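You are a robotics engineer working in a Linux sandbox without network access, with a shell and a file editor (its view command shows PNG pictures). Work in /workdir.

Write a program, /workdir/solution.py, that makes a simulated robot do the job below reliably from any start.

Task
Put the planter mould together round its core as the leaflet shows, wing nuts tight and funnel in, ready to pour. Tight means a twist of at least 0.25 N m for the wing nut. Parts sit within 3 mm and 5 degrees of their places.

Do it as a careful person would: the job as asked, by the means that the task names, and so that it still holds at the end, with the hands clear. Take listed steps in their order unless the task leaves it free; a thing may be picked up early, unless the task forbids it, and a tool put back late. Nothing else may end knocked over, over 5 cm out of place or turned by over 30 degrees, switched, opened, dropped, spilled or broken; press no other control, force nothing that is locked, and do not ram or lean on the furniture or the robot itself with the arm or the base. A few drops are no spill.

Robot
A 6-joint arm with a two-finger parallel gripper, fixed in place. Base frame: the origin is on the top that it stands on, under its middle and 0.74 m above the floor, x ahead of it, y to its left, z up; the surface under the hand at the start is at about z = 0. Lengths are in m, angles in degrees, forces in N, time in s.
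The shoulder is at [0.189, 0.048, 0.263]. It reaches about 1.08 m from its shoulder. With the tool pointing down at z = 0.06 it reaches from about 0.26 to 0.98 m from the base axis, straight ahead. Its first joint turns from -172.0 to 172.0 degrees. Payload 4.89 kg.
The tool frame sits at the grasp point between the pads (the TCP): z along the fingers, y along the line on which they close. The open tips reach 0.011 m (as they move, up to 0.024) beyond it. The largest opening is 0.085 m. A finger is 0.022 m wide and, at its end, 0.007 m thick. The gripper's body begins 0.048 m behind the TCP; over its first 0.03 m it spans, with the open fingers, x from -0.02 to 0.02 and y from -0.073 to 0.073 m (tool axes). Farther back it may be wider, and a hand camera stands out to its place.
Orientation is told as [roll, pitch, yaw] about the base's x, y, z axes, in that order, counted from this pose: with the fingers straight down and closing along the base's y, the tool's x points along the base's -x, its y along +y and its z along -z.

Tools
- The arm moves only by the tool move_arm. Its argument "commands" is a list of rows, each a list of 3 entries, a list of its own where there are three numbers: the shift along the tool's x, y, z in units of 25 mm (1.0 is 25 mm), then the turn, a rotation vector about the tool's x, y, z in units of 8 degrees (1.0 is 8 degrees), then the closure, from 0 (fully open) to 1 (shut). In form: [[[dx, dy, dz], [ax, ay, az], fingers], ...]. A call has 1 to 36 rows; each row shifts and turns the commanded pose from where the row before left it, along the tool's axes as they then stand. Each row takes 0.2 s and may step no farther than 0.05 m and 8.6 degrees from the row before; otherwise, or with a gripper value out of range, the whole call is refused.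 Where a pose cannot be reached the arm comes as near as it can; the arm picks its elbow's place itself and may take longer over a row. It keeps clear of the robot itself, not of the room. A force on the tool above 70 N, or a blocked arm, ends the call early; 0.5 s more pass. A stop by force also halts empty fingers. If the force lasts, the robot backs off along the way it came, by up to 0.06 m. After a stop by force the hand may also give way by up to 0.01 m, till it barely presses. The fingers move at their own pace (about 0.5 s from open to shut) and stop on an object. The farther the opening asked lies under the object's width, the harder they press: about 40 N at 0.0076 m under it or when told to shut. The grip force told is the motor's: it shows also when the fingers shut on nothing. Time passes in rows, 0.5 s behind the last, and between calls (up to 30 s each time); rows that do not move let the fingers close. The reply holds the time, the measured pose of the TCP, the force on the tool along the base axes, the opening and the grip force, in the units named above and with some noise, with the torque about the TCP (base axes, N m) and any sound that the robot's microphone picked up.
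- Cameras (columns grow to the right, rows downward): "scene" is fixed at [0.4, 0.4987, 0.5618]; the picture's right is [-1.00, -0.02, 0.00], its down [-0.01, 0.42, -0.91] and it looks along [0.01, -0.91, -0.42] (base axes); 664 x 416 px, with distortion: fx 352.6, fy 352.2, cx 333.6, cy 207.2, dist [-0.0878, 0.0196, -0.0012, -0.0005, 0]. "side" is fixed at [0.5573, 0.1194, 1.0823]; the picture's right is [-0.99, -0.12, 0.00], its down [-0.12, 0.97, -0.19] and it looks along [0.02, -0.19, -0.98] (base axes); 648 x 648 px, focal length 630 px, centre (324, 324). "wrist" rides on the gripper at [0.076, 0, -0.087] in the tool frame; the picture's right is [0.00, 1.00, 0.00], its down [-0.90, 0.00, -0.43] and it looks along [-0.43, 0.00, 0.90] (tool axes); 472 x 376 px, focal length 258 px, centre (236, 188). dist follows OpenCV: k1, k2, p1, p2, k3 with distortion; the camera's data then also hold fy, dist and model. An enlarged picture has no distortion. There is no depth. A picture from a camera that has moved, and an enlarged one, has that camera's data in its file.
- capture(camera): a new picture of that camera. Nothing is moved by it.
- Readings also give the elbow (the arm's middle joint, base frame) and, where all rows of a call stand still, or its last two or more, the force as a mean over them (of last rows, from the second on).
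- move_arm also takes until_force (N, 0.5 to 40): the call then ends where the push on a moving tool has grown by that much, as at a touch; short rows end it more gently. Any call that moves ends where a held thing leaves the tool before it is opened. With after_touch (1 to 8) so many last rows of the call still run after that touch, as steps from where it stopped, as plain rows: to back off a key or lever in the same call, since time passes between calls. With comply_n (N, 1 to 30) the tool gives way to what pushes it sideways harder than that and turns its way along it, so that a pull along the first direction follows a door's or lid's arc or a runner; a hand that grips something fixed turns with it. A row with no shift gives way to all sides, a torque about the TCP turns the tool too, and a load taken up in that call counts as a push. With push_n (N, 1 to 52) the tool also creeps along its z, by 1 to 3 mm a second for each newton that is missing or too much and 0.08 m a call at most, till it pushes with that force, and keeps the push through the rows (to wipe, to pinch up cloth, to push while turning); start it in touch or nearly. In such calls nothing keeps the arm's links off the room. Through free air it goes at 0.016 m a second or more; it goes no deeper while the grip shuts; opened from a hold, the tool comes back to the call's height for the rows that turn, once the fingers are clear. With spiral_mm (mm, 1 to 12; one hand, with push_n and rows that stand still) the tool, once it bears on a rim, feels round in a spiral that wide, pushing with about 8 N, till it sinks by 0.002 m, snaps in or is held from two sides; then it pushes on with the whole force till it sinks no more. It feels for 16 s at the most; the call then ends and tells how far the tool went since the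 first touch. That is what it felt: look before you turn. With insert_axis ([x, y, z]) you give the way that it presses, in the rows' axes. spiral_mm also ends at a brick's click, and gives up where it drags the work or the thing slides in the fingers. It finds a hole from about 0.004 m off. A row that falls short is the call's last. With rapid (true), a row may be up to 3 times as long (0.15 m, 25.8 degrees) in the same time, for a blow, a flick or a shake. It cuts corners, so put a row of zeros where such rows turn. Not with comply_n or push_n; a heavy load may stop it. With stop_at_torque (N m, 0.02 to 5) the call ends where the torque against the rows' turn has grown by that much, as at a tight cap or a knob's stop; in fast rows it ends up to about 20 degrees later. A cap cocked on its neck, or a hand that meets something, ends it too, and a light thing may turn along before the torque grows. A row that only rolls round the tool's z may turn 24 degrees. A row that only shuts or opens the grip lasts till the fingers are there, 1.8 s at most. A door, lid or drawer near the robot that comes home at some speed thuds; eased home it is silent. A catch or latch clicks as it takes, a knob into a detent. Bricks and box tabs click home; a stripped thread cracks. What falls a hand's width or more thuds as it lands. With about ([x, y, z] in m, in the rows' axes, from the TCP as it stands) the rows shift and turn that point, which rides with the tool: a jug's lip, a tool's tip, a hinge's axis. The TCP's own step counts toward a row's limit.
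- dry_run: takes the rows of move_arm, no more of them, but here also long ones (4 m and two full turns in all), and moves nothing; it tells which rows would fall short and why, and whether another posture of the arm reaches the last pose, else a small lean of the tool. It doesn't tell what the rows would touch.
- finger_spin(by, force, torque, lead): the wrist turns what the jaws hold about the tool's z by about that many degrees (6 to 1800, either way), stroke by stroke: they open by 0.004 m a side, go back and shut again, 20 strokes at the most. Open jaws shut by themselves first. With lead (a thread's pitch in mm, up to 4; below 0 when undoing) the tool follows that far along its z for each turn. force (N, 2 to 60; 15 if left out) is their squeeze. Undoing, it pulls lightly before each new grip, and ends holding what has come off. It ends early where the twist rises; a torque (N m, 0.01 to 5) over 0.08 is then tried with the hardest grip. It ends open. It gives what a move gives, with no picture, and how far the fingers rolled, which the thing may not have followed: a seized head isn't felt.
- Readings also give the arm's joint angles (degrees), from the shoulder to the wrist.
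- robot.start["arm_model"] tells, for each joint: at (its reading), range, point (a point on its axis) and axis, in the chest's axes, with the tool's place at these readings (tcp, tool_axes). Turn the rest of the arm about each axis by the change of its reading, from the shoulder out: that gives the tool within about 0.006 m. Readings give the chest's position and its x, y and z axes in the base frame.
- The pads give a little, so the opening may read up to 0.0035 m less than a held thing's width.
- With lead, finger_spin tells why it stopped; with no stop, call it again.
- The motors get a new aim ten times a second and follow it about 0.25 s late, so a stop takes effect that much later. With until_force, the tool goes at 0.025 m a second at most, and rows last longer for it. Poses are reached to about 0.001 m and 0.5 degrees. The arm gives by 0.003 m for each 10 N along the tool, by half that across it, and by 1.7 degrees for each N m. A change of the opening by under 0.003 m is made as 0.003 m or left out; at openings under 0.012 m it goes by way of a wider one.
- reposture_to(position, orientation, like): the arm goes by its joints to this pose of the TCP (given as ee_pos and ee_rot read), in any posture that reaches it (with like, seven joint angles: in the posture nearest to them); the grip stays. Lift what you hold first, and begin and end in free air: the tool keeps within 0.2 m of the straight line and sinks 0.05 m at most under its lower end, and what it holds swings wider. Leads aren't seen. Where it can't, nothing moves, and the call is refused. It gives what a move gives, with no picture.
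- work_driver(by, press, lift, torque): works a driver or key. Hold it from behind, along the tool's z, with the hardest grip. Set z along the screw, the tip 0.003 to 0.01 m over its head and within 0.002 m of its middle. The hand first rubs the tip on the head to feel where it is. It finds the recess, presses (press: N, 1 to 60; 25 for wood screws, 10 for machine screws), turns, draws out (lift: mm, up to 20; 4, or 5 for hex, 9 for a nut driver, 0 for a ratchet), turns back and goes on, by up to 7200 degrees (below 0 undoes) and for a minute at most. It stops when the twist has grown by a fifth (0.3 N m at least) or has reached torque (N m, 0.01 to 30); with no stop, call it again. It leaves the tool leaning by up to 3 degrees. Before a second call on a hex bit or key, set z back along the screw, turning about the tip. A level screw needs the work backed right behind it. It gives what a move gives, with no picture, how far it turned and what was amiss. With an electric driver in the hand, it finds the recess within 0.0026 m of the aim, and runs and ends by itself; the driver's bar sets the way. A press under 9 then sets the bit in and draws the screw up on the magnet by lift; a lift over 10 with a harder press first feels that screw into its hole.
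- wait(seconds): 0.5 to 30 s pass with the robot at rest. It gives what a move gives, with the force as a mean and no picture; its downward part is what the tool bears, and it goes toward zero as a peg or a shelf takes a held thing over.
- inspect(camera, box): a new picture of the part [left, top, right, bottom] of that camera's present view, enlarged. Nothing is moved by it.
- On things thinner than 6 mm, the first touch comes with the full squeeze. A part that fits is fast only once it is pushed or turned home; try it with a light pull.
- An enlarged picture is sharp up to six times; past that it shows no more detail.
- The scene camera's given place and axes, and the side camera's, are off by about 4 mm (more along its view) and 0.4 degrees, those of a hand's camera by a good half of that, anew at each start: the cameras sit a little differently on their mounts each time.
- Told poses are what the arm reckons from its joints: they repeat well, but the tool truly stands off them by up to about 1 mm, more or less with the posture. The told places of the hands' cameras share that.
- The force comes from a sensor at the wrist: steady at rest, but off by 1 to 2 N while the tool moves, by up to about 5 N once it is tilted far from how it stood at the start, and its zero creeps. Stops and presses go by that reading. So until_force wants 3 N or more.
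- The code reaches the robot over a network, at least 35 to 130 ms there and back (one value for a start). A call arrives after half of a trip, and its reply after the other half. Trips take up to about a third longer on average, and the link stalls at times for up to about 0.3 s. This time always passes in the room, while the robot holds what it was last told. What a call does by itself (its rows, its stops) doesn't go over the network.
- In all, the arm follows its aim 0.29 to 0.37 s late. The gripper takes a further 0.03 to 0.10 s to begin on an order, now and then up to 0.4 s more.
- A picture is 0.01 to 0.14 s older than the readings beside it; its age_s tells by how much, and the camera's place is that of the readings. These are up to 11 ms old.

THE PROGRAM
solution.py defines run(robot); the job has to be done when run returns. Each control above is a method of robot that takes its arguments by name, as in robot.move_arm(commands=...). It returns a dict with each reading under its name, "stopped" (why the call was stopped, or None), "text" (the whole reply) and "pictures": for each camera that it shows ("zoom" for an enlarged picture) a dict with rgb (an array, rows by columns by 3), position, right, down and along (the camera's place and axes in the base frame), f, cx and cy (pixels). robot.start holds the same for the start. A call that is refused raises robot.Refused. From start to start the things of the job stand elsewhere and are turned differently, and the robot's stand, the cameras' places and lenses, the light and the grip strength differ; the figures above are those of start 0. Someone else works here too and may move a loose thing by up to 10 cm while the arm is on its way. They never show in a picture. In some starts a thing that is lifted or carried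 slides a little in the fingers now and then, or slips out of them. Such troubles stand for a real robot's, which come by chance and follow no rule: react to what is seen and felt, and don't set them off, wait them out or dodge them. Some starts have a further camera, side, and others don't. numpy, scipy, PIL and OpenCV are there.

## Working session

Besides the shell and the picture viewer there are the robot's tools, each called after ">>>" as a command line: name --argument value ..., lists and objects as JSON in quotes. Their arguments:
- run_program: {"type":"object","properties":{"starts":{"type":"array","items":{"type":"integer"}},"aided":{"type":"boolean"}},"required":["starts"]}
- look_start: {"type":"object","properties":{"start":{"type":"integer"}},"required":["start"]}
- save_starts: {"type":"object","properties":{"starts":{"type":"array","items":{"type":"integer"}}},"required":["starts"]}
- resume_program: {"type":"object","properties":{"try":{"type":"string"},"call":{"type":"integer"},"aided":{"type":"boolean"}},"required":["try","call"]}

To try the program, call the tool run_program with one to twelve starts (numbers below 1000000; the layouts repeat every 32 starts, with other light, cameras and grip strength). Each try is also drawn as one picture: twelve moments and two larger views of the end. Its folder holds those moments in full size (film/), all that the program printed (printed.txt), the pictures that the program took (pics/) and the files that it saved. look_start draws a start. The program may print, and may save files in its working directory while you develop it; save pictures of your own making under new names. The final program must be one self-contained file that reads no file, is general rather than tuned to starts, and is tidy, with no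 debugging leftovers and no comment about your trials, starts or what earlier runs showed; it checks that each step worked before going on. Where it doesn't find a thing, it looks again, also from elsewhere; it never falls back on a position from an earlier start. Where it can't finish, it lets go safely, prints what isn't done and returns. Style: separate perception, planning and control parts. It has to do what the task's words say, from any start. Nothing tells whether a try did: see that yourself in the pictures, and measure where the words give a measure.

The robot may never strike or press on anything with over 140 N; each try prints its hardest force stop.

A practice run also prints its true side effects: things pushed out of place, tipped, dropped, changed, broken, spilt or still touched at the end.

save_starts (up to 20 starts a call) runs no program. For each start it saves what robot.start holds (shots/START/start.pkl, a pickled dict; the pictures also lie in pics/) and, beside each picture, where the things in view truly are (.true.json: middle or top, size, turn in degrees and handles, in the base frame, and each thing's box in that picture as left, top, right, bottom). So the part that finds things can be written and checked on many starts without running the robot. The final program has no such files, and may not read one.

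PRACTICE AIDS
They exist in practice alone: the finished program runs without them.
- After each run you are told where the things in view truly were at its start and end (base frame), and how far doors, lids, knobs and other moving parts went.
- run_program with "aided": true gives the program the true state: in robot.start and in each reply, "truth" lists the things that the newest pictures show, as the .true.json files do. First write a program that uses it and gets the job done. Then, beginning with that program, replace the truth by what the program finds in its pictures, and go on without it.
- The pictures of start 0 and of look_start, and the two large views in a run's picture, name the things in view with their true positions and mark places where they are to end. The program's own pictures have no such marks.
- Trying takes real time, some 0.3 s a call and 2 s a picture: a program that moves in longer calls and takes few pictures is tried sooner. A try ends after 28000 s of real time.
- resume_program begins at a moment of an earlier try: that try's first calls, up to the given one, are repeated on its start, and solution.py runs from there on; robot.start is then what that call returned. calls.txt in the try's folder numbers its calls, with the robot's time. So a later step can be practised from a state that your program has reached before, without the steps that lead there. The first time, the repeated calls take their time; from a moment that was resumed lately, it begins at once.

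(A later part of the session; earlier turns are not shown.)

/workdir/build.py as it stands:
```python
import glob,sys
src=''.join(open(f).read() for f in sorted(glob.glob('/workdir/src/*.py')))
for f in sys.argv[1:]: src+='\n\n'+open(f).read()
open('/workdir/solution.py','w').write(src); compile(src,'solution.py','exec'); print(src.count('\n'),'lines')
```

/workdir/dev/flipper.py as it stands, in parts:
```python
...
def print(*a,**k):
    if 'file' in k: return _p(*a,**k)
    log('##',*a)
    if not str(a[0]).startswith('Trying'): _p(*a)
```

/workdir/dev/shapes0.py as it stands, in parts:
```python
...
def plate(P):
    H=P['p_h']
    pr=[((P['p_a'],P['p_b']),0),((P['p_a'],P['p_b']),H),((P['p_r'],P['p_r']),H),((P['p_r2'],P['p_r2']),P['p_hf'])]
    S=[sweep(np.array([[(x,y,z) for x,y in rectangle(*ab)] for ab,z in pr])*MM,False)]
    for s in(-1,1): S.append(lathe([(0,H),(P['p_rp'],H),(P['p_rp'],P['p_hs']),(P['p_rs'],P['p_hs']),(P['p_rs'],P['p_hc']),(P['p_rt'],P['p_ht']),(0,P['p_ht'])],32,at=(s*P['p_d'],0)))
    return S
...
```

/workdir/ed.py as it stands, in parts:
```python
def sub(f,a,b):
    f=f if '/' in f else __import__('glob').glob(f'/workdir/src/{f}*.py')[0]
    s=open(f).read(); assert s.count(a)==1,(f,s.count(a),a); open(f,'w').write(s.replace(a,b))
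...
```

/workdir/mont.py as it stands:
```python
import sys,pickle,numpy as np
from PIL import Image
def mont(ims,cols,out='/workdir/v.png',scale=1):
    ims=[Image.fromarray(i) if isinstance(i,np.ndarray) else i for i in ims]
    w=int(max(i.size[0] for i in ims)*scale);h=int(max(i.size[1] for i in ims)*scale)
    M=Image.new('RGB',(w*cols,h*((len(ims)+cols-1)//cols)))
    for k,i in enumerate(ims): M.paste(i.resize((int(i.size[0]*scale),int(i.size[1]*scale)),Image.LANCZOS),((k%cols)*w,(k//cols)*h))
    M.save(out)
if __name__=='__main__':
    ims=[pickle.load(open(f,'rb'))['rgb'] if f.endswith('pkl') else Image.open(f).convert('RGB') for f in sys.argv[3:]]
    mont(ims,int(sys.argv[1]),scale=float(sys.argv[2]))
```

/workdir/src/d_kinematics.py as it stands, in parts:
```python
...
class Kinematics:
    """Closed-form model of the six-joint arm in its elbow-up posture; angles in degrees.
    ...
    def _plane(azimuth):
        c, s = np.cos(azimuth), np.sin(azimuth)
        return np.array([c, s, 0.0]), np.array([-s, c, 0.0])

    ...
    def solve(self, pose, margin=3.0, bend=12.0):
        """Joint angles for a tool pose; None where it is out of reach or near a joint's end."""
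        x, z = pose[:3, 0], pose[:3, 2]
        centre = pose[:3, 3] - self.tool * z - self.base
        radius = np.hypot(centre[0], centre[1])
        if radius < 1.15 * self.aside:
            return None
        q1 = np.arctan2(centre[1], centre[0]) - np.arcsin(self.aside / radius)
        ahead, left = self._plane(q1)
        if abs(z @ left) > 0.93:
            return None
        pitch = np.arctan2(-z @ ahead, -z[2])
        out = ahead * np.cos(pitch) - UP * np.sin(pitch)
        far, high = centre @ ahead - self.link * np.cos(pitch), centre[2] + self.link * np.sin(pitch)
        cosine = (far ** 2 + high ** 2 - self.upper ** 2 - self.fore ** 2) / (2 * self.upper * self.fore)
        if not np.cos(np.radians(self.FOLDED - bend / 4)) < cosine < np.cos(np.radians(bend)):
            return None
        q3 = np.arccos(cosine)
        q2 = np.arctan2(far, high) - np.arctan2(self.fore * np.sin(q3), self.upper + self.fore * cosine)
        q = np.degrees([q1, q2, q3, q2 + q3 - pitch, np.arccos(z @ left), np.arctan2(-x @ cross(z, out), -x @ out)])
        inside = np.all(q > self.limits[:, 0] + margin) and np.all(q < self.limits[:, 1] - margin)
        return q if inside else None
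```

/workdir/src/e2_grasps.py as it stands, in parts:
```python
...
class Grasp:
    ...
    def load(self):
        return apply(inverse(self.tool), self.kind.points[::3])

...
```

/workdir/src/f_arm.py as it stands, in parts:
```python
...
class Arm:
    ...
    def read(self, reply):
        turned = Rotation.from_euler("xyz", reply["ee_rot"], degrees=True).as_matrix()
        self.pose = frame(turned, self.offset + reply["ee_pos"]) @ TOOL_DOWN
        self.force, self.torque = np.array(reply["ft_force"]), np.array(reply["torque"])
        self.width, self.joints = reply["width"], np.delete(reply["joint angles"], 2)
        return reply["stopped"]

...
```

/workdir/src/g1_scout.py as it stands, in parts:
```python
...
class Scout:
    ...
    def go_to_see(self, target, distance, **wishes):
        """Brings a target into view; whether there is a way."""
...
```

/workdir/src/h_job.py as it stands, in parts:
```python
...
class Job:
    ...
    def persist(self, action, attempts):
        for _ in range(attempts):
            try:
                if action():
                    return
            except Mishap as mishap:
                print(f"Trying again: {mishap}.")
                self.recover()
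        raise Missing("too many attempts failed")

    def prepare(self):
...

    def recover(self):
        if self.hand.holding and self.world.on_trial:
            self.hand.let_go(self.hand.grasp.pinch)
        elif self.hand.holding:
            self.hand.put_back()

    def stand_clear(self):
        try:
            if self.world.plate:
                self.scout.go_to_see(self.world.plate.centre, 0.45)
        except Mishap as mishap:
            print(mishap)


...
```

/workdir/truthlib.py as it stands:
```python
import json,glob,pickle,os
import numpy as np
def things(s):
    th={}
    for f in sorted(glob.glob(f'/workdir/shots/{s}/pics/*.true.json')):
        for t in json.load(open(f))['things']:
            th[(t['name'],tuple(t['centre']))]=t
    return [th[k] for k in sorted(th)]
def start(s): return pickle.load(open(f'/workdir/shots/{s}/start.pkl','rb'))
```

```bash
cd /workdir && cat src/c2_recognition.py src/c3_world.py
```

```text
# ======================================================================================
# Perception: telling parts by their colour and outline
# ======================================================================================

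def hidden_by(picture, parts):
    """The pixels that the hand, the robot's plinth or some parts take up."""
    mask = picture.hand_mask | widened(picture.mask_of(PLINTH.vertices[None]), 4)
    for part in parts:
        mask |= picture.cover(part)
    return mask


def blobs_of(picture, region, size=14 * MM):
    """The patches in a region that are not bare table and are large enough to be a part, largest first."""
    mask = cv2.morphologyEx((region & ~picture.bare).astype(np.uint8), cv2.MORPH_OPEN, np.ones((2, 2)))
    count, labels, stats, centres = cv2.connectedComponentsWithStats(mask)
    blobs = []
    for label in sorted(range(1, count), key=lambda label: -stats[label, cv2.CC_STAT_AREA]):
        place = picture.ground(centres[label], 0.0)
        if place is not None and stats[label, cv2.CC_STAT_AREA] > (size * picture.pixels_per_metre(place)) ** 2:
            blobs.append(labels == label)
    return blobs


def evidence(picture, kind, hidden):
    """For each pixel: how much it speaks for a part of this kind, whether it shows, whether it has the kind's colour."""
    own = picture.coloured(kind.colour) & ~hidden
    return np.dstack([0.5 * own + 0.5 * (~picture.bare & ~hidden), ~hidden, own]).astype(np.float32)


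def likeness(picture, part, hidden):
    """How well a part's silhouette matches the colours (0 to 1); None if too little of the part shows."""
    inside = picture.silhouette(part)
    around = widened(inside, 8 * MM * picture.pixels_per_metre(part.centre)) & ~inside
    maps = evidence(picture, part.kind, hidden)
    credit, shown, _ = maps[inside].sum(axis=0)
    if shown * picture.contains(picture.pixels(part.points[::5])).mean() <= 0.55 * inside.sum():
        return None
    return credit / (shown + maps[around, 2].sum())


def guesses(picture, kind, blob, hidden):
    """Slides the kind's silhouettes over a blob: (match, part) for each way that it may lie on the table."""
    pixel = np.argwhere(blob).mean(axis=0)[::-1]
    place = picture.ground(pixel, kind.centre[2])
    if place is None:
        return []
    scale = min(1.0, 28 / (kind.radius * picture.pixels_per_metre(place)))
    size = np.rint(picture.size * scale).astype(int)
    maps = cv2.resize(evidence(picture, kind, hidden | ~widened(blob, 4)), size, interpolation=cv2.INTER_AREA)
    maps[..., 1] = cv2.resize((~hidden).astype(np.float32), size, interpolation=cv2.INTER_AREA)
    seam, found = int(8 * MM * picture.pixels_per_metre(place) * scale) + 1, []
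    for rest in range(len(kind.rests)):
        height = apply(kind.rests[rest], kind.centre)[2]
        place = picture.ground(pixel, height)
        for yaw in range(0, kind.span(rest) or 1, 5 if kind.radius > 0.09 else 15):
            inside = picture.silhouette(Part(kind, kind.lying(rest, *place[:2], yaw)), scale)
            if not inside.any() or maps[..., 2].sum() < 0.12 * inside.sum():
                break
            around = widened(inside, seam) & ~inside
            x, y, w, h = cv2.boundingRect((inside | around).astype(np.uint8))
            kernels = [mask[y:y + h, x:x + w].astype(np.float32) for mask in (inside, inside, around)]
            credit, shown, spill = (cv2.filter2D(maps[..., k], -1, kernels[k], borderType=cv2.BORDER_CONSTANT)
                                    for k in range(3))
            match = credit / (np.maximum(shown, 0.8 * inside.sum()) + spill)
            _, best, _, at = cv2.minMaxLoc(match)
            moved_to = picture.ground(pixel + (np.array(at) - (x + w // 2, y + h // 2)) / scale, height)
            if moved_to is not None:
                found.append((best, Part(kind, kind.lying(rest, *moved_to[:2], yaw))))
    return found


def play_of(part, distance, degrees):
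    """The leeway of a loose part."""
    if part.stray:
        return leeway(*[0.6 * distance] * 3, *[0.6 * degrees] * 3)
    if abs(part.pose[2, 2]) > 0.999:
        return leeway(distance, distance, 0.7, 0, 0, degrees if part.kind.period else 0)
    return leeway(distance, distance, 0.7, 1.5, 1.5, degrees)


def recognise(picture, blob, hidden, others, kinds):
    """The part that explains a blob best as it lies on the table; None if none does."""
    found = sorted((guess for kind in kinds for guess in guesses(picture, kind, blob, hidden)), key=lambda g: -g[0])
    tried, fitted = [], []
    for match, part in found:
        if match < max(0.45, found[0][0] - 0.15) or len(tried) == 8:
            break
        if all(other.kind is not part.kind or gap(other.pose, part.pose)[1] > 20
               or angle_between(other.pose[2, :3], part.pose[2, :3]) > 10 for other in tried):
            tried.append(part)
            fit = Fit([part], [picture], play_of(part, 3, 6), others)
            fitted.append(Part(part.kind, fit.poses[0]))
            fitted[-1].grade = fit.score * (likeness(picture, fitted[-1], hidden) or 0)
    return max(fitted, key=lambda part: part.grade, default=None)


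# ======================================================================================
# Perception: finding a part that has come to lie in any attitude
# ======================================================================================

class Witness:
    """What a picture says of each point in space: for (1) or against (-1) a stray part of some kind being there."""

    def __init__(self, picture, kind, known):
        self.picture, (self.depth, nearest) = picture, picture.rendered(known)
        own, expected = picture.coloured(kind.colour), picture.bare & (nearest < 0)
        mute = hidden_by(picture, [])
        for number, part in enumerate(known):
            shown = nearest == number
            expected |= shown & picture.coloured(part.kind.colour)
            if shown.any() and (part.kind is LEAFLET or part.kind.colour in LOOKALIKES[kind.colour]):
                mute |= widened(shown, 1 + 3 * MM * picture.pixels_per_metre(part.centre))
        self.traces = cv2.morphologyEx((own & ~mute).astype(np.uint8), cv2.MORPH_OPEN, np.ones((3, 3))) > 0
        self.image = cv2.GaussianBlur(self.traces - (expected & ~own & ~mute).astype(np.float32), (0, 0), 2)

    def places(self, region):
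        """Roughly where the larger traces in a region are."""
        places = []
        for blob in blobs_of(self.picture, self.traces & region, 8 * MM):
            ray = unit(self.picture.rays(np.argwhere(blob).mean(axis=0)[::-1]))
            distance = min(np.percentile(self.depth[blob].clip(max=9), 25), -self.picture.eye[2] / ray[2])
            places.append(self.picture.eye + (distance - 0.02) * ray)
        return places

    def votes(self, points, pixels):
        column, row = np.moveaxis(np.clip(pixels + 0.5, 0, self.picture.size - 1).astype(int), -1, 0)
        shown = np.sum((points - self.picture.eye) ** 2, axis=-1) < (self.depth[row, column] + 2 * MM) ** 2
        return np.where(points[..., 2] < -2 * MM, -1, self.image[row, column] * (shown & self.picture.contains(pixels)))

    def merit(self, clouds, cell):
        """For each of some clouds of points, the sum of the votes over its silhouette, which is counted in cells."""
        pixels = self.picture.pixels(clouds)
        cells = np.floor(pixels / (cell * self.picture.pixels_per_metre(clouds[0, 0]))).astype(int) % 32
        cells = cells[..., 0] + 32 * cells[..., 1] + 1024 * np.arange(len(clouds))[:, None]
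        votes = self.votes(clouds, pixels)
        return np.sum(votes / np.bincount(cells.ravel())[cells] + 0.3 * np.minimum(votes, 0), axis=1)


def meeting_point(witnesses, place, radius):
    """The middle of the largest group of points near a place that two witnesses agree on; else that place."""
    cell, size = 4 * MM, np.array([60, 60, 45])
    cells = place * (1, 1, 0) + cell * (np.moveaxis(np.indices(size), 0, -1) - size * (0.5, 0.5, 0))
    weights = np.maximum(sum(witness.votes(cells, witness.picture.pixels(cells)) for witness in witnesses) - 1.2, 0)
    if weights.sum() < 3:
        return place
    peak = cells.reshape(-1, 3)[uniform_filter(weights, int(1.5 * radius / cell)).argmax()]
    weights *= np.linalg.norm(cells - peak, axis=-1) < 1.5 * radius
    return np.tensordot(weights, cells, 3) / weights.sum()


def stray_poses(witnesses, kind, middle):
    """Poses near a point in which a part of the kind covers the most traces and the least else, the best first."""
    random, cell = np.random.default_rng(0), np.sqrt(kind.mesh.area / 280)
    points = surface_points(kind.rough, cell) - kind.centre
    turns, centres, merits = Rotation.random(600, random).as_matrix(), np.tile(middle, (600, 1)), np.zeros(600)
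    for spread, keep in zip(np.geomspace(1, 0.12, 10), np.geomspace(900, 100, 10).astype(int)):
        best = np.argsort(-merits)[:keep]
        steps = random.normal(0, spread, (len(best), 10, 6)) * leeway(4, 4, 6, 9, 9, 9) * (np.arange(10) > 0)[:, None]
        turns = Rotation.from_rotvec(steps[..., 3:].reshape(-1, 3)).as_matrix() @ turns[best].repeat(10, axis=0)
        centres = (centres[best, None] + steps[..., :3]).reshape(-1, 3)
        merits = sum(witness.merit(points @ turns.transpose(0, 2, 1) + centres[:, None], cell) for witness in witnesses)
        best = merits.reshape(-1, 10).argmax(axis=1) + np.arange(0, len(merits), 10)
        turns, centres, merits = turns[best], centres[best], merits[best]
    return [frame(turns[k], centres[k]) @ shift(*-kind.centre) for k in np.argsort(-merits)]


def overlap(part, known, table=0.0):
    """The share of a part that would lie inside the known things or below the table's level."""
    bulk = apply(part.pose, part.kind.bulk)
    inside = [other.kind.rough.encloses(apply(inverse(other.pose), bulk)) for other in known
              if np.linalg.norm(other.centre - part.centre) < other.kind.radius + part.kind.radius]
    return np.any([bulk[:, 2] < table, *inside], axis=0).mean()


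def recognise_stray(witnesses, kind, known, middle):
    """The part of a kind that best explains what the witnesses show round a point; the more edges it explains the better."""
    pictures, tried, fitted = [witness.picture for witness in witnesses], [], []
    for pose in map(kind.right_way_up, stray_poses(witnesses, kind, middle)):
        if len(tried) < 16 and not any(kind.alike(pose, other) for other in tried):
            tried.append(pose)
            for spread in (leeway(3, 3, 4, 8, 8, 8), leeway(1, 1, 1.5, 3, 3, 3)):
                fit = Fit([Part(kind, pose)], pictures, spread, known)
                pose = fit.poses[0]
            part = Part(kind, pose, stray=True)
            share = np.mean([colour_share(picture, part, known) for picture in pictures])
            part.grade = fit.score * min(1.0, 0.5 + share) * np.interp(overlap(part, known), (0.08, 0.2), (1, 0))
            fitted.append((part.grade * fit.count ** 0.15, part))
    most = max(merit for merit, _ in fitted)
    return next(part for merit, part in fitted if merit >= 0.965 * most)


# ======================================================================================
# Perception: the map of the table and what is known to be on it
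# ======================================================================================

class Floor:
    """A grid over the table top that tells what has been in view, what is bare and where something unknown stands."""

    CELL, HALF, CLUTTER_HEIGHT = 0.005, 1.3, 0.06

    def __init__(self):
        steps = np.arange(-self.HALF, self.HALF, self.CELL)
        self.cells = np.stack(np.meshgrid(steps, steps, 0.0), axis=-1)[:, :, 0]
        self.seen, self.bare, self.foreign = np.zeros((3, len(steps), len(steps)), bool)
        self.outline = np.zeros((0, 2))

    def cells_of(self, picture, mask):
        pixels = picture.pixels(self.cells).astype(np.float32)
        return cv2.remap(mask.astype(np.uint8), pixels, None, cv2.INTER_NEAREST) > 0

    def at(self, mask, points):
        column, row = np.clip(np.rint((points[:, :2] + self.HALF) / self.CELL), 0, len(mask) - 1).astype(int).T
        return mask[row, column]

    def near(self, point, radius):
        return np.linalg.norm(self.cells[..., :2] - point[:2], axis=2) < radius

    def add_bare(self, picture):
        self.seen |= self.cells_of(picture, ~picture.hand_mask)
        self.bare |= self.cells_of(picture, ~widened(~picture.bare | picture.hand_mask, 1))
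        self.foreign &= ~self.bare
        solid = cv2.morphologyEx(self.bare.astype(np.uint8), cv2.MORPH_OPEN, np.ones((9, 9))) > 0
        if solid.any():
            self.outline = cv2.convexHull(self.cells[solid, :2].astype(np.float32))[:, 0]

    def add_foreign(self, picture, known):
        """Marks what a picture shows besides the known things; a lone patch on ground once bare is a newcomer."""
        self.foreign &= ~self.cells_of(picture, known & ~picture.hand_mask)
        region = self.region(picture) & ~known
        for blob in blobs_of(picture, region):
            cells = self.cells_of(picture, blob)
            if region[widened(blob, 2)].all() and np.sum(cells & ~self.bare) < 0.2 * cells.sum():
                self.bare &= ~cells
            self.foreign |= cells & ~self.bare

    def inside(self, margin):
        """The cells that lie some way inside the table's outline."""
        mask = np.zeros(self.bare.shape, np.uint8)
        if len(self.outline):
            cv2.fillConvexPoly(mask, np.rint((self.outline + self.HALF) / self.CELL).astype(np.int32), 1)
        return ~widened(mask == 0, margin / self.CELL)

    def region(self, picture):
        """The pixels in which something on the table may show."""
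        cells = self.cells[self.inside(0.012) & self.cells_of(picture, np.ones_like(picture.bare))]
        if len(cells) < 3:
            return np.zeros_like(picture.bare)
        corners = cv2.convexHull(cells[:, :2].astype(np.float32))[:, 0]
        return picture.mask_of(np.c_[corners, np.zeros(len(corners))][None])

    @property
    def occupied(self):
        return cv2.morphologyEx(self.foreign.astype(np.uint8), cv2.MORPH_OPEN, np.ones((3, 3))) > 0

    @property
    def frontier(self):
        """Where the table may go on, though no picture has shown it."""
        return widened(self.inside(0.03), 0.1 / self.CELL) & ~widened(self.seen, 2)

    def densest(self, mask, radius, near):
        """The middle of the largest group of a mask's cells, the nearer the better; None if the mask is all but empty."""
        mask = cv2.morphologyEx(mask.astype(np.uint8), cv2.MORPH_OPEN, np.ones((3, 3))) > 0
        if not mask.any():
            return None
        amount = cv2.blur(mask.astype(np.float32), (int(2 * radius / self.CELL),) * 2)[mask]
        best = self.cells[mask][np.argmax(np.sqrt(amount) / (0.3 + np.linalg.norm(self.cells[mask] - near, axis=1)))]
        group = self.cells[mask & self.near(best, radius)]
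        middle = group.mean(axis=0)
        closest = group[np.argmin(np.linalg.norm(group - middle, axis=1))]
        return middle if np.linalg.norm(closest - middle) < 0.3 * radius else closest

    def clutter(self):
        """Points that fill the room above whatever is unknown."""
        occupied = self.occupied
        top, sides = self.cells[::2, ::2][occupied[::2, ::2]], self.cells[occupied & widened(~occupied, 1)]
        return np.vstack([top + self.CLUTTER_HEIGHT * UP] + [sides + z * UP for z in np.linspace(0.01, self.CLUTTER_HEIGHT, 6)])

    def leaflets(self):
        """Where the leaflet may stand: a straight edge of its width parts bare table from hidden table there."""
        left, top, width, height = cv2.boundingRect(self.bare.astype(np.uint8))
        window = np.s_[top:top + height, left:left + width]
        bare, hidden = (mask[window].astype(np.float32) for mask in (self.bare, self.inside(0.01) & ~self.bare))
        half, found = LEAFLET.mesh.vertices[:, 0].max(), []
        steps = np.arange(-50, 51) * self.CELL
        for yaw in range(0, 360, 3):
            x, y, _ = apply(turn("z", -yaw), np.stack(np.meshgrid(steps, steps, 0.0), axis=-1)[:, :, 0]).transpose(2, 0, 1)
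            along, beside = np.abs(x) < half, np.abs(np.abs(x) - half - 0.012) < 0.012
            front, flanks, edge, back = (mask / mask.sum() for mask in (
                along & (np.abs(y + 0.01) < 0.01), beside & (np.abs(y - 0.012) < 0.012),
                along & (np.abs(y - 0.01) < 0.01), along & (np.abs(y - 0.07) < 0.05)))
            match = cv2.filter2D(bare, -1, 0.35 * front + 0.2 * flanks) + cv2.filter2D(hidden, -1, 0.2 * edge + 0.25 * back)
            _, peak, _, (column, row) = cv2.minMaxLoc(match)
            found.append((peak, shift(*self.cells[window][row, column]) @ turn("z", yaw)))
        poses = [pose for peak, pose in sorted(found, key=lambda entry: -entry[0]) if peak > 0.65]
        return [Part(LEAFLET, pose) for pose in distinct(poses, 0.1, 30, 5)]

    def wall(self, leaflet):
        """The table's edge behind the leaflet, as (normal, offset); it runs square to the longest true edge seen."""
        corners, beyond = cv2.approxPolyDP(self.outline, 0.008, True)[:, 0], ~widened(~self.seen, 4)
        edges = sorted(zip(corners, np.roll(corners, 1, axis=0)),
                       key=lambda edge: -np.linalg.norm(edge[1] - edge[0]) * self.at(beyond, np.linspace(*edge)).mean())
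        skews = [wrap(heading(b - a) - heading(leaflet.pose[:3, 1]), 90) for a, b in edges[:3]]
        normal = (turn("z", next((skew for skew in skews if abs(skew) < 10), 0)) @ leaflet.pose)[:3, 1]
        return normal, np.max(leaflet.points @ normal)


class World:
    """What is known to stand on the table: the leaflet, the plate with what is seated on it, and the loose parts.

    `seated` maps the filled seats to the parts' places on the plate. A part that has been put into the mould is
    `on_trial`, as (seat, place), till it has been seen to sit right. One that has got away is `lost` till it is found.
    `bystanders` are the points of what stood on the table at the outset and does not belong to the mould.
    """

    def __init__(self):
        self.floor, self.wall = Floor(), (np.array([1.0, 0.0, 0.0]), 9.0)
        self.leaflet, self.plate, self.plate_lost = None, None, True
        self.seated, self.loose, self.on_trial, self.lost = {}, [], None, None
        self.bystanders = np.zeros((0, 3))

    @property
    def mould(self):
        if self.plate is None:
            return []
        return [self.plate] + [Part(seat.kind, self.plate.pose @ place) for seat, place in self.seated.items()]

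    @property
    def newest(self):
        return self.on_trial and Part(self.on_trial[0].kind, self.plate.pose @ self.on_trial[1])

    @property
    def scattered(self):
        return [part for part in (self.leaflet, *self.loose) if part is not None]

    def things(self, but=None):
        return [part for part in self.scattered + self.mould if part is not but]

    def accept(self, place):
        self.seated[self.on_trial[0]], self.on_trial = place, None

    def loose_of(self, kind):
        return [part for part in self.loose if part.kind is kind]

    def accounts_for(self, kind):
        """Whether the places of all parts of a kind are known."""
        return sum(part.kind is kind for part in (*self.things(), self.newest) if part) >= kind.count

    def forget_loose(self):
        for part in self.loose:
            self.floor.foreign |= self.floor.near(part.centre, 0.02)
        self.loose = []

    def clouds(self, but=None):
        return [self.floor.clutter()] + [part.points for part in (*self.things(but), self.newest, self.lost) if part]

    def locate_mould(self, picture, in_front):
        spread = leeway(1.5, 1.5, 0.5, 0, 0, 0.5)
        self.plate_lost = not locate(self.mould, picture, spread, self.scattered + [in_front] * bool(in_front), about=self.plate.pose)
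        return not self.plate_lost

    def place_leaflet(self, pictures):
        fits = [Fit([part], pictures, leeway(8, 6, 0, 0, 0, 1.5), self.loose)
                for part in ([self.leaflet] if self.leaflet else self.floor.leaflets())]
        if fits:
            self.leaflet = Part(LEAFLET, max(fits, key=lambda fit: fit.count * fit.score ** 2).poses[0])
            self.wall = self.floor.wall(self.leaflet)

    def observe(self, eyes, refit=()):
        """Takes a picture: forgets the parts that are gone from their places, and names what is not yet explained."""
        picture = eyes.wide()
        for part in refit:
            locate([part], picture, play_of(part, 2, 2), self.things(but=part))
        self.floor.add_bare(picture)
        self.loose = [part for part in self.loose if not self._gone(picture, part)]
        self.plate_lost = self.plate_lost or self._gone(picture, self.plate)
        for blob in blobs_of(picture, self.floor.region(picture) & ~hidden_by(picture, self._sure())):
            if np.sum(blob & ~hidden_by(picture, self._sure())) > 0.3 * blob.sum():
                self._identify(eyes, picture, blob)
        self.floor.add_foreign(picture, hidden_by(picture, self._sure()))
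        return picture

    def examine(self, eyes, part):
        """Takes a close look at a part and its neighbours; returns the part as it shows now, or None."""
        if part.stray:
            fit = Fit([part], [eyes.close(part.points)], play_of(part, 1, 1), self.things(but=part))
            if fit.score > 0.75 * part.grade:
                return part
        self.loose.remove(part)
        self.observe(eyes, [other for other in self.loose if np.linalg.norm(other.centre - part.centre) < 0.12 + other.kind.radius])
        return next((other for other in self.loose_of(part.kind) if np.linalg.norm(other.centre - part.centre) < 0.03), None)

    def add_stray(self, part):
        """Whatever was thought to be where the part now lies has been knocked away."""
        self.loose = [other for other in self.loose if overlap(other, [part], table=-np.inf) < 0.05] + [part]
        self.floor.foreign &= ~self.floor.near(part.centre, part.kind.radius + 0.02)

    def _sure(self):
        return self.scattered if self.plate_lost else self.things()

    def _gone(self, picture, part):
        match = likeness(picture, part, hidden_by(picture, self.things(but=part)))
        return match is not None and match < 0.5

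    def _identify(self, eyes, wide, blob):
        pixels = np.argwhere(blob)[:, ::-1]
        picture = eyes.enlarged(pixels, 6 + 0.1 * np.ptp(pixels, axis=0).max())
        ratio = picture.f / wide.f
        placing = np.c_[ratio * np.eye(2), picture.centre - ratio * wide.centre]
        blob = cv2.warpAffine(widened(blob, 2).astype(np.uint8), placing, tuple(picture.size.tolist())) > 0
        for _ in range(4):
            hidden = hidden_by(picture, self._sure())
            rest = sum(blobs_of(picture, blob & ~hidden), np.zeros_like(blob))
            if not rest.any():
                return
            loaded = self.plate_lost and bool(self.seated)
            part = recognise(picture, rest, hidden, self._sure(), [PLATE] if loaded else KINDS[not self.plate_lost:])
            if part is None or part.grade < (0.25 if loaded else 0.3 if part.kind is NUT else 0.45):
                return
            if part.kind is not PLATE:
                self.loose.append(part)
            elif not self._take_for_plate(part, picture):
                return

    def _take_for_plate(self, part, picture):
        """Takes a part for the plate, the same way round as before, if what is seated on the plate shows on it."""
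        former, self.plate = self.plate, part
        if former and gap(former.pose, part.pose)[1] > 90:
            part.pose = part.pose @ turn("z", 180)
        if not self.locate_mould(picture, self.newest):
            self.plate = former
        return not self.plate_lost
```

```bash
cd /workdir && cat dev/common.py | head -30; cat > t_264.py <<'E'
exec(open('dev/load.py').read())
import pickle
d=pickle.load(open('runs/033_start1088/route264.pkl','rb'))
st=pickle.load(open('shots/0/start.pkl','rb'))
k=Kinematics(st)
print(k.limits)
for n in 'ab':
    print(n,k.solve(d[n],margin=0,bend=0),k.solve(d[n],margin=-30,bend=0))
E
python3 t_264.py
```

```text
import sys,pickle,glob,time
sys.path.insert(0,'/workdir')
from mont import mont
from truthlib import *
NAME={'clamping plate':'PLATE','foot piece':'FOOT','core':'CORE','side piece':'SIDE','collar':'COLLAR','clamp bar':'BAR','wing nut':'NUT','sprue funnel':'FUNNEL'}
def true_pose(t):
    k=globals()[NAME[t['name']]]; c=np.array(t['centre'],float)
    if k is SIDE:
        R=turn('z',t['yaw']+45); return k,frame(R[:3,:3],c-apply(R,np.array([32.6-SIDE_RADIUS,0,33])*MM))
    if k is NUT: return k,k.lying(1,c[0],c[1],t['yaw'])
    if k is FUNNEL and t['tilt']>30: return k,None
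    return k,k.lying(0,c[0],c[1],t['yaw'])
def true_world(th):
    parts=[];clouds=[];wall=(np.array([1.,0,0]),5.)
    for t in th:
        c=np.array(t['centre'],float)
        if t['name'] in NAME:
            k,p=true_pose(t)
            if p is None: p=k.lying(1,c[0],c[1],t['yaw'])
            parts.append(Part(k,p))
        elif t['name']=='leaflet':
            T=shift(c[0],c[1])@turn('z',t['yaw'])
            m=Mesh([sweep(np.array([[(x,-96.5,0),(x,57,265),(x,96,0)] for x in(-210,210)])*MM,False)])
            clouds.append(apply(T,surface_points(m,0.008))); n=T[:3,1]; wall=(n,n@apply(T,np.array([0,0.105,0])))
        elif abs(t['foot_top_z'][0])<0.01:
            s=np.array(t['size'])*500
            clouds.append(apply(shift(c[0],c[1])@turn('z',t['yaw']),surface_points(Mesh([slab(rectangle(s[0],s[1]),0,2*s[2])]),0.006)))
    return parts,clouds,wall
def true_spots(space,parts,near):
    g=np.stack(np.meshgrid(np.arange(-1,1,.02),np.arange(-1,1,.02)),-1).reshape(-1,2)
[[-170.  170.]
 [ -95.  112.]
 [   2.  164.]
 [ -66.  273.]
 [-170.  170.]
 [-175.  175.]]
a [-41.75  30.33 149.42 199.33  76.37 -33.77] [-41.75  30.33 149.42 199.33  76.37 -33.77]
b None None
```

```bash
cd /workdir && cat >> t_264.py <<'E'
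b=d['b']; z=b[:3,2]
centre=b[:3,3]-k.tool*z-k.base
r=np.hypot(*centre[:2]); q1=np.arctan2(centre[1],centre[0])-np.arcsin(k.aside/r)
ahead,left=k._plane(q1); print(z, z@left, np.degrees(np.arccos(z@left)))
E
python3 t_264.py
```

```text
[[-170.  170.]
 [ -95.  112.]
 [   2.  164.]
 [ -66.  273.]
 [-170.  170.]
 [-175.  175.]]
a [-41.75  30.33 149.42 199.33  76.37 -33.77] [-41.75  30.33 149.42 199.33  76.37 -33.77]
b None None
[ 0.76  0.58 -0.3 ] 0.9302881525465577 21.52022268242186
```

```bash
cd /workdir && cat ed.py && python3 - <<'E'
from ed import *
sub('d_','''        if abs(z @ left) > 0.93:''','''        if abs(z @ left) > np.cos(np.radians(16 + margin)):''')
sub('h_','''            try:
                if action():
                    return
            except Mishap as mishap:
                print(f"Trying again: {mishap}.")
                self.recover()
''','''            try:
                self.free_hand()
                if action():
                    return
            except Mishap as mishap:
                print(f"Trying again: {mishap}.")
''')
sub('h_','''    def recover(self):''','''    def free_hand(self):''')
sub('h_','''        try:
            if self.world.plate:
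                self.scout.go_to_see(self.world.plate.centre, 0.45)
        except Mishap as mishap:
            print(mishap)''','''        try:
            self.free_hand()
            if self.world.plate:
                self.scout.go_to_see(self.world.plate.centre, 0.45)
        except Mishap as mishap:
            print(f"Staying here: {mishap}.")''')
E
grep -n "recover" src/*.py dev/*.py; python3 t_264.py; cat src/c1_pictures.py
```

```text
def sub(f,a,b):
    f=f if '/' in f else __import__('glob').glob(f'/workdir/src/{f}*.py')[0]
    s=open(f).read(); assert s.count(a)==1,(f,s.count(a),a); open(f,'w').write(s.replace(a,b))
def between(f,a,b,new):
    f=f if '/' in f else __import__('glob').glob(f'/workdir/src/{f}*.py')[0]
    s=open(f).read(); i=s.index(a); j=s.index(b,i) if b else len(s); open(f,'w').write(s[:i]+new+s[j:])
[[-170.  170.]
 [ -95.  112.]
 [   2.  164.]
 [ -66.  273.]
 [-170.  170.]
 [-175.  175.]]
a [-41.75  30.33 149.42 199.33  76.37 -33.77] [-41.75  30.33 149.42 199.33  76.37 -33.77]
b [-65.53  34.62 111.5  109.99  21.52  52.06] [-65.53  34.62 111.5  109.99  21.52  52.06]
[ 0.76  0.58 -0.3 ] 0.9302881525465577 21.52022268242186


class Part:
    """A part, where it is believed to be, and how well that was seen. A stray one does not simply lie on the table."""

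    def __init__(self, kind, pose, grade=0.0, stray=False):
        self.kind, self.pose, self.grade, self.stray = kind, pose, grade, stray

    @property
    def centre(self):
        return apply(self.pose, self.kind.centre)

    @property
    def points(self):
        return apply(self.pose, self.kind.points)


# ======================================================================================
# Perception: pictures
# ======================================================================================

EDGE_BINS = 12
TABLE_HUE = (0.38, 0.12)
COLOURS = {"grey": (-0.55, -0.1, -0.2, 0.12), "teal": (-9, -0.45, -0.2, 0.2), "blue": (-9, -0.2, -9, -0.18),
           "orange": (0, 9, 0.08, 9), "wood": (-0.45, 0.03, 0.05, 0.45), "brass": (-0.4, 0.12, 0.15, 9),
           "yellow": (-0.35, 0.05, 0.45, 9)}
WARM = ("orange", "wood", "brass", "yellow")
LOOKALIKES = {"grey": ("grey", "teal"), "teal": ("teal",), "blue": ("blue", "teal"), **dict.fromkeys(WARM, WARM)}


def widened(mask, pixels):
    return cv2.distanceTransform((~mask).astype(np.uint8), cv2.DIST_L2, 3) <= pixels


class Picture:
    """A picture and its camera. The lens holds that camera's corrections: shift, turn and focal length."""

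    def __init__(self, data, lens, mount, opening):
        self.rgb, self.f, self.lens, self.opening = data["rgb"], data["f"], lens, opening
        self.size = np.array(self.rgb.shape[1::-1])
        self.centre = np.array([data["cx"], data["cy"]]) - 0.5
        u, _, vt = np.linalg.svd(np.stack([data["right"], data["down"], data["along"]], axis=1))
        self.told = frame(u @ vt, data["position"])
        self.tool, self.covers = self.told @ inverse(mount), {}

    @property
    def eye(self):
        return apply(self.told, self.lens[:3])

    def pixels(self, points, change=0.0):
        lens = self.lens + change
        p = apply(inverse(self.told @ twist(lens)), points)
        return self.centre + self.f * (1 + lens[6]) * p[..., :2] / np.maximum(p[..., 2:], MM)

    def contains(self, pixels, border=0):
        return np.all((pixels >= border) & (pixels <= self.size - 1 - border), axis=-1)

    def rays(self, pixels):
        flat = (pixels - self.centre) / (self.f * (1 + self.lens[6]))
        return np.concatenate([flat, np.ones_like(flat[..., :1])], axis=-1) @ (self.told @ twist(self.lens))[:3, :3].T

    def ground(self, pixel, height):
        """Where a pixel's ray meets a level plane; None if it does not."""
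        ray = self.rays(pixel)
        return self.eye + ray * (height - self.eye[2]) / ray[2] if ray[2] < -0.1 else None

    def behind_hand(self, points):
        low, high = hand_boxes(self.opening)[:, :-2]
        eye, points = apply(inverse(self.tool), self.eye), apply(inverse(self.tool), points)
        rays = (points - eye)[:, None] + 1e-12
        a, b = (low - eye) / rays, (high - eye) / rays
        near, far = np.minimum(a, b).max(axis=2), np.maximum(a, b).min(axis=2)
        return np.any((near < far) & (near < 1) & (far > 0), axis=1)

    def mask_of(self, polygons, scale=1.0):
        """The pixels that convex bodies cover, each given by its corners."""
        mask = np.zeros(np.rint(self.size[::-1] * scale).astype(int), np.uint8)
        corners = np.clip((self.pixels(polygons) + 0.5) * scale - 0.5, -3e4, 3e4)
        for outline in np.rint(corners * 4).astype(np.int32):
            cv2.fillConvexPoly(mask, cv2.convexHull(outline) if len(outline) > 3 else outline, 1, shift=2)
        return mask > 0

    @cached_property
    def hand_mask(self):
        low, high = hand_boxes(self.opening)[:, :-4]
        return self.mask_of(apply(self.tool, box_corners(low - MM, high + MM)))

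    def silhouette(self, part, scale=1.0):
        mesh = part.kind.rough
        return self.mask_of(apply(part.pose, mesh.triangles[mesh.facing(apply(inverse(part.pose), self.eye))]), scale)

    def cover(self, part):
        """The pixels that a part takes up, with a seam round them."""
        key = part.pose.tobytes()
        if key not in self.covers:
            shows = self.contains(self.pixels(part.points[::20])).any()
            self.covers[key] = shows and widened(self.silhouette(part), 1 + 3 * MM * self.pixels_per_metre(part.centre))
        return self.covers[key]

    def rendered(self, parts):
        """For each pixel: how far away the nearest of some parts is, and that part's number (-1 where there is none)."""
        rays = unit(self.rays(np.moveaxis(np.indices(self.size), 0, -1).transpose(1, 0, 2)))
        depth, nearest = np.full(rays.shape[:2], np.inf), np.full(rays.shape[:2], -1)
        for number, part in enumerate(parts):
            mesh = part.kind.rough
            front = mesh.facing(apply(inverse(part.pose), self.eye)) & np.any(self.cover(part))
            for triangle, normal in zip(apply(part.pose, mesh.triangles[front]), mesh.normals[front] @ part.pose[:3, :3].T):
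                row, column = np.nonzero(self.mask_of(triangle[None]))
                distance = (triangle[0] - self.eye) @ normal / np.minimum(rays[row, column] @ normal, -1e-6)
                nearer = distance < depth[row, column]
                depth[row[nearer], column[nearer]], nearest[row[nearer], column[nearer]] = distance[nearer], number
        return depth, nearest

    def pixels_per_metre(self, point):
        return self.f / np.linalg.norm(point - self.eye)

    @cached_property
    def hues(self):
        """log(red / green) and log(green / blue), counted from the table top's, and where that top shows."""
        light = np.log(cv2.GaussianBlur(self.rgb.astype(np.float32), (0, 0), 0.8) + 8)
        u, v = light[..., 0] - light[..., 1], light[..., 1] - light[..., 2]
        reddish = (u > 0.2) & (u - v > 0.1) & (v < 0.5 * u + 0.03) & (v > -0.1)
        table = (np.median(u[reddish]), np.median(v[reddish])) if reddish.mean() > 0.03 else TABLE_HUE
        u, v = u - table[0], v - table[1]
        bare = (np.hypot(u / 0.14, (v - 0.25 * u) / 0.07) < 1).astype(np.float32)
        usual = cv2.blur(bare * light[..., 1], (121, 121)) / (cv2.blur(bare, (121, 121)) + 1e-6)
        return u, v, cv2.medianBlur((bare * (light[..., 1] < usual + 0.3)).astype(np.uint8), 3) > 0

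    @property
    def bare(self):
        return self.hues[2]

    def coloured(self, colour):
        (u, v, bare), (u0, u1, v0, v1) = self.hues, COLOURS[colour]
        return ~bare & (u0 < u) & (u < u1) & (v0 < v) & (v < v1)

    @cached_property
    def tone(self):
        return cv2.GaussianBlur(16 * np.sqrt(self.rgb.astype(np.float32)), (0, 0), 1.0)

    @cached_property
    def gradient(self):
        """Strength and direction of the colour gradient, and the least strength that stands out from the grain."""
        gx, gy = (cv2.Sobel(self.tone, cv2.CV_32F, *order) / 8 for order in ((1, 0), (0, 1)))
        xx, yy, xy = (gx * gx).sum(axis=2), (gy * gy).sum(axis=2), (gx * gy).sum(axis=2)
        strength = np.sqrt((xx + yy + np.hypot(xx - yy, 2 * xy)) / 2)
        return strength, np.arctan2(2 * xy, xx - yy) / 2, max(1.0, 2.5 * float(np.percentile(strength, 40)))

    @cached_property
    def edge_distance(self):
        """For each direction, the distance from every pixel to the nearest edge that faces that way."""
        strength, angle, floor = self.gradient
        dx, dy = ((100 * strength * along(angle)).astype(np.int16) for along in (np.cos, np.sin))
        edges = cv2.Canny(dx, dy, 100 * floor, 150 * floor, L2gradient=True) > 0
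        maps = []
        for k in range(EDGE_BINS):
            alike = edges & (np.abs(wrap(np.degrees(angle) - k * 180 / EDGE_BINS, 180)) < 200 / EDGE_BINS)
            maps.append(cv2.distanceTransform((~alike).astype(np.uint8), cv2.DIST_L2, 3))
        return (4 * np.minimum(np.stack(maps), 63)).astype(np.uint8)

    def distance_to_edge(self, pixels, normals):
        bins = np.rint(np.arctan2(normals[:, 1], normals[:, 0]) * EDGE_BINS / np.pi).astype(int) % EDGE_BINS
        x, y = (np.clip(pixels[..., k] + 0.5, 0, self.size[k] - 1).astype(np.int32) for k in (0, 1))
        return self.edge_distance[bins, y, x] * np.float32(0.25)

    def edges_across(self, pixels, normals, reach, count=3):
        """Offsets and weights of the strongest edges along each normal, to a fraction of a pixel."""
        steps, colours = np.arange(-reach - 1.5, reach + 1.51, 0.5), 0.0
        for aside in (-2, 0, 2):
            at = (pixels + aside * normals[:, ::-1] * (-1, 1))[:, None] + steps[:, None] * normals[:, None]
            colours = colours + cv2.remap(self.tone, at.astype(np.float32), None, cv2.INTER_CUBIC,
                                          borderMode=cv2.BORDER_REPLICATE) / 3
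        strength = np.linalg.norm(colours[:, 2:] - colours[:, :-2], axis=2) / self.gradient[2]
        a, b, c = strength[:, :-2], strength[:, 1:-1], strength[:, 2:]
        offsets = steps[2:-2] + 0.25 * (a - c) / np.minimum(a - 2 * b + c, -1e-6)
        weights = np.where((b > a) & (b >= c) & (b > 0.8), b / (b + 3), 0)
        best = np.argsort(-weights, axis=1)[:, :count]
        return np.take_along_axis(offsets, best, 1), np.take_along_axis(weights, best, 1)


# ======================================================================================
# Perception: fitting the parts' edges to pictures
# ======================================================================================

def leeway(x, y, z, roll, pitch, yaw):
    """How far a pose may be off, given in mm and degrees."""
    return np.r_[np.array([x, y, z]) * MM, np.radians([roll, pitch, yaw])]


def in_sight(picture, points, parts):
    """Whether each point shows in a picture, with neither the hand nor any of the parts in front of it."""
    shown = picture.contains(picture.pixels(points), 4) & ~picture.behind_hand(points)
    rays = unit(points - picture.eye)
    for part in parts:
        near = shown & (np.linalg.norm(np.cross(rays, part.centre - picture.eye), axis=1) < part.kind.radius)
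        if near.any():
            local = inverse(part.pose)
            shown[near] = ~part.kind.mesh.hides(apply(local, picture.eye), apply(local, points[near]))
    return shown


def colour_share(picture, part, others):
    """How much of what shows of a part has the part's colour."""
    points = part.points[::1 + len(part.kind.points) // 400]
    column, row = np.rint(picture.pixels(points[in_sight(picture, points, [part, *others])])).astype(int).T
    return picture.coloured(part.kind.colour)[row, column].sum() / max(len(row), 1)


def visible_edges(picture, parts, others, most=500):
    """Points on those edges of the parts that show in the picture, and the edges' normals there."""
    starts, ends = [], []
    for part in parts:
        mesh = part.kind.mesh
        front = mesh.facing(apply(inverse(part.pose), picture.eye))[mesh.sides]
        edges = mesh.edges[(front[:, 0] != front[:, 1]) | (mesh.crease & front.any(axis=1))]
        a, b = (apply(part.pose, mesh.vertices[edges[:, k]]) for k in (0, 1))
        pieces = np.ceil(np.linalg.norm(b - a, axis=1) / (4 * MM)).astype(int)
        which = np.repeat(np.arange(len(a)), pieces)
        step = ((b - a) / np.maximum(pieces, 1)[:, None])[which]
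        starts.append(a[which] + step * (np.arange(len(which)) - (np.cumsum(pieces) - pieces)[which])[:, None])
        ends.append(starts[-1] + step)
    a, b = np.vstack(starts), np.vstack(ends)
    way = picture.pixels(b) - picture.pixels(a)
    length = np.linalg.norm(way, axis=1) * picture.contains(picture.pixels((a + b) / 2), -20)
    length *= ~picture.behind_hand((a + b) / 2)
    run = np.cumsum(length)
    marks = np.arange(1.0, run[-1], max(3.0, run[-1] / (2 * most)))
    which = np.searchsorted(run, marks)
    points = b[which] + (a - b)[which] * ((run[which] - marks) / length[which])[:, None]
    shown = in_sight(picture, points, [*parts, *others])
    return points[shown], unit(way[which][shown])[:, ::-1] * (-1, 1)


class Fit:
    """The rigid motion that lays some parts' edges best on the pictures' edges.

    spread: the leeway of that motion in the frame `about`; others: parts that may hide these;
    lens_spread: the leeway of the camera's corrections, where these are to be found too.
    """

    def __init__(self, parts, pictures, spread, others=(), about=None, lens_spread=np.zeros(7)):
        self.parts, self.pictures, self.others = parts, pictures, others
        self.about = shift(*parts[0].centre) if about is None else about
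        spread = np.r_[spread, lens_spread]
        self.scale = np.diag(spread)[:, spread > 0]
        self.x = np.zeros(self.scale.shape[1])
        for stage, reach in ((self._search, 1.0), (self._search, 0.25), (self._refine, 4.0), (self._refine, 2.5)):
            views = self._views()
            self.count = sum(len(view[1]) for view in views)
            if self.count < 20:
                self.score = 0.0
                break
            stage(views, reach)
        self.motion, self.lens_change = self._motion(self.x), (self.scale @ self.x)[6:]
        self.poses = [self.motion @ part.pose for part in parts]

    def _motion(self, x):
        return self.about @ twist(self.scale @ x) @ inverse(self.about)

    def _views(self):
        """For each picture: the edge points' pixels, their normals, and how the pixels move with the unknowns."""
        motion, views = self._motion(self.x), []
        parts = [Part(part.kind, motion @ part.pose) for part in self.parts]
        for picture in self.pictures:
            points, normals = visible_edges(picture, parts, self.others)
            if len(points):
                points = apply(inverse(motion), points)
                at = [picture.pixels(apply(self._motion(x), points), (self.scale @ x)[6:])
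                      for x in [self.x, *(self.x + 0.01 * np.eye(len(self.x)))]]
                views.append((picture, at[0], normals, 100 * np.stack([u - at[0] for u in at[1:]], axis=2)))
        return views

    def _search(self, views, reach):
        """Random search, ever closer round the best steps so far."""
        thin = 1 + self.count // 250
        views = [(picture, *(a[::thin].astype(np.float32) for a in arrays)) for picture, *arrays in views]
        slopes = np.vstack([np.einsum("ij,ijk->ik", normals, slope) for _, _, normals, slope in views])
        effect, axes = np.linalg.eigh(slopes.T @ slopes / len(slopes))
        effect = np.sqrt(np.maximum(effect, 1e-9))
        random, best = np.random.default_rng(0), np.zeros((1, len(self.x)))
        for blur in np.geomspace(max(1.5 * reach * effect.max(), 2.0), 0.7, 6):
            noise = random.standard_normal((1200, len(self.x))) * np.minimum(1.2 * reach, blur / effect) @ axes.T
            steps = np.vstack([best, best[np.arange(1200) % len(best)] + noise]).astype(np.float32)
            tolerance, cost = np.float32(1.5 + 0.4 * blur), 0.0
            for picture, pixels, normals, slope in views:
                moved_to = pixels + (steps @ slope.reshape(-1, len(self.x)).T).reshape(len(steps), -1, 2)
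                cost = cost + np.minimum(picture.distance_to_edge(moved_to, normals) / tolerance, 1).sum(axis=1)
            cost = cost / len(slopes) + 0.004 * np.sum((self.x + steps) ** 2, axis=1)
            best = steps[np.argsort(cost)[:24]]
        self.x = self.x + best[0]

    def _refine(self, views, reach):
        """Robust least squares on the edges near by."""
        slopes = np.vstack([np.einsum("ij,ijk->ik", normals, slope) for _, _, normals, slope in views])
        found = [picture.edges_across(pixels, normals, reach) for picture, pixels, normals, _ in views]
        offsets, strengths = (np.vstack(column) for column in zip(*found))
        step = np.zeros(len(self.x))
        for blur in np.geomspace(0.6 * reach, 0.35 * reach, 6):
            weights = strengths * np.exp(-0.5 * ((offsets - (slopes @ step)[:, None]) / blur) ** 2)
            weights *= 0.1 / blur ** 2 / (weights.sum(axis=1, keepdims=True) + 0.1)
            information = slopes.T @ (slopes * weights.sum(axis=1, keepdims=True)) + np.eye(len(step))
            step = np.linalg.solve(information, slopes.T @ (weights * offsets).sum(axis=1) - self.x)
        self.x = self.x + step
        self.score = np.mean(np.concatenate([picture.distance_to_edge(pixels + slope @ step, normals) < 1.6
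                                             for picture, pixels, normals, slope in views]))


def locate(parts, picture, spread, others, about=None):
    """Moves the parts to where a picture shows them, near their believed places; whether it does show them."""
    fit = Fit(parts, [picture], spread, others, about)
    if fit.score < 0.85:
        wider = Fit(parts, [picture], 4 * spread, others, about)
        fit = wider if wider.score > fit.score + 0.06 else fit
    if fit.score < (0.35 if parts[0].kind is NUT else 0.55):
        return False
    if parts[0].kind in (FOOT, SIDE) and colour_share(picture, Part(parts[0].kind, fit.poses[0]), others) < 0.3:
        return False
    for part, pose in zip(parts, fit.poses):
        part.pose = pose
    return True
```

```bash
cd /workdir && python3 build.py dev/logger.py && rm -rf snap/src_034 && cp -r src snap/src_034
```

```text
2537 lines
```

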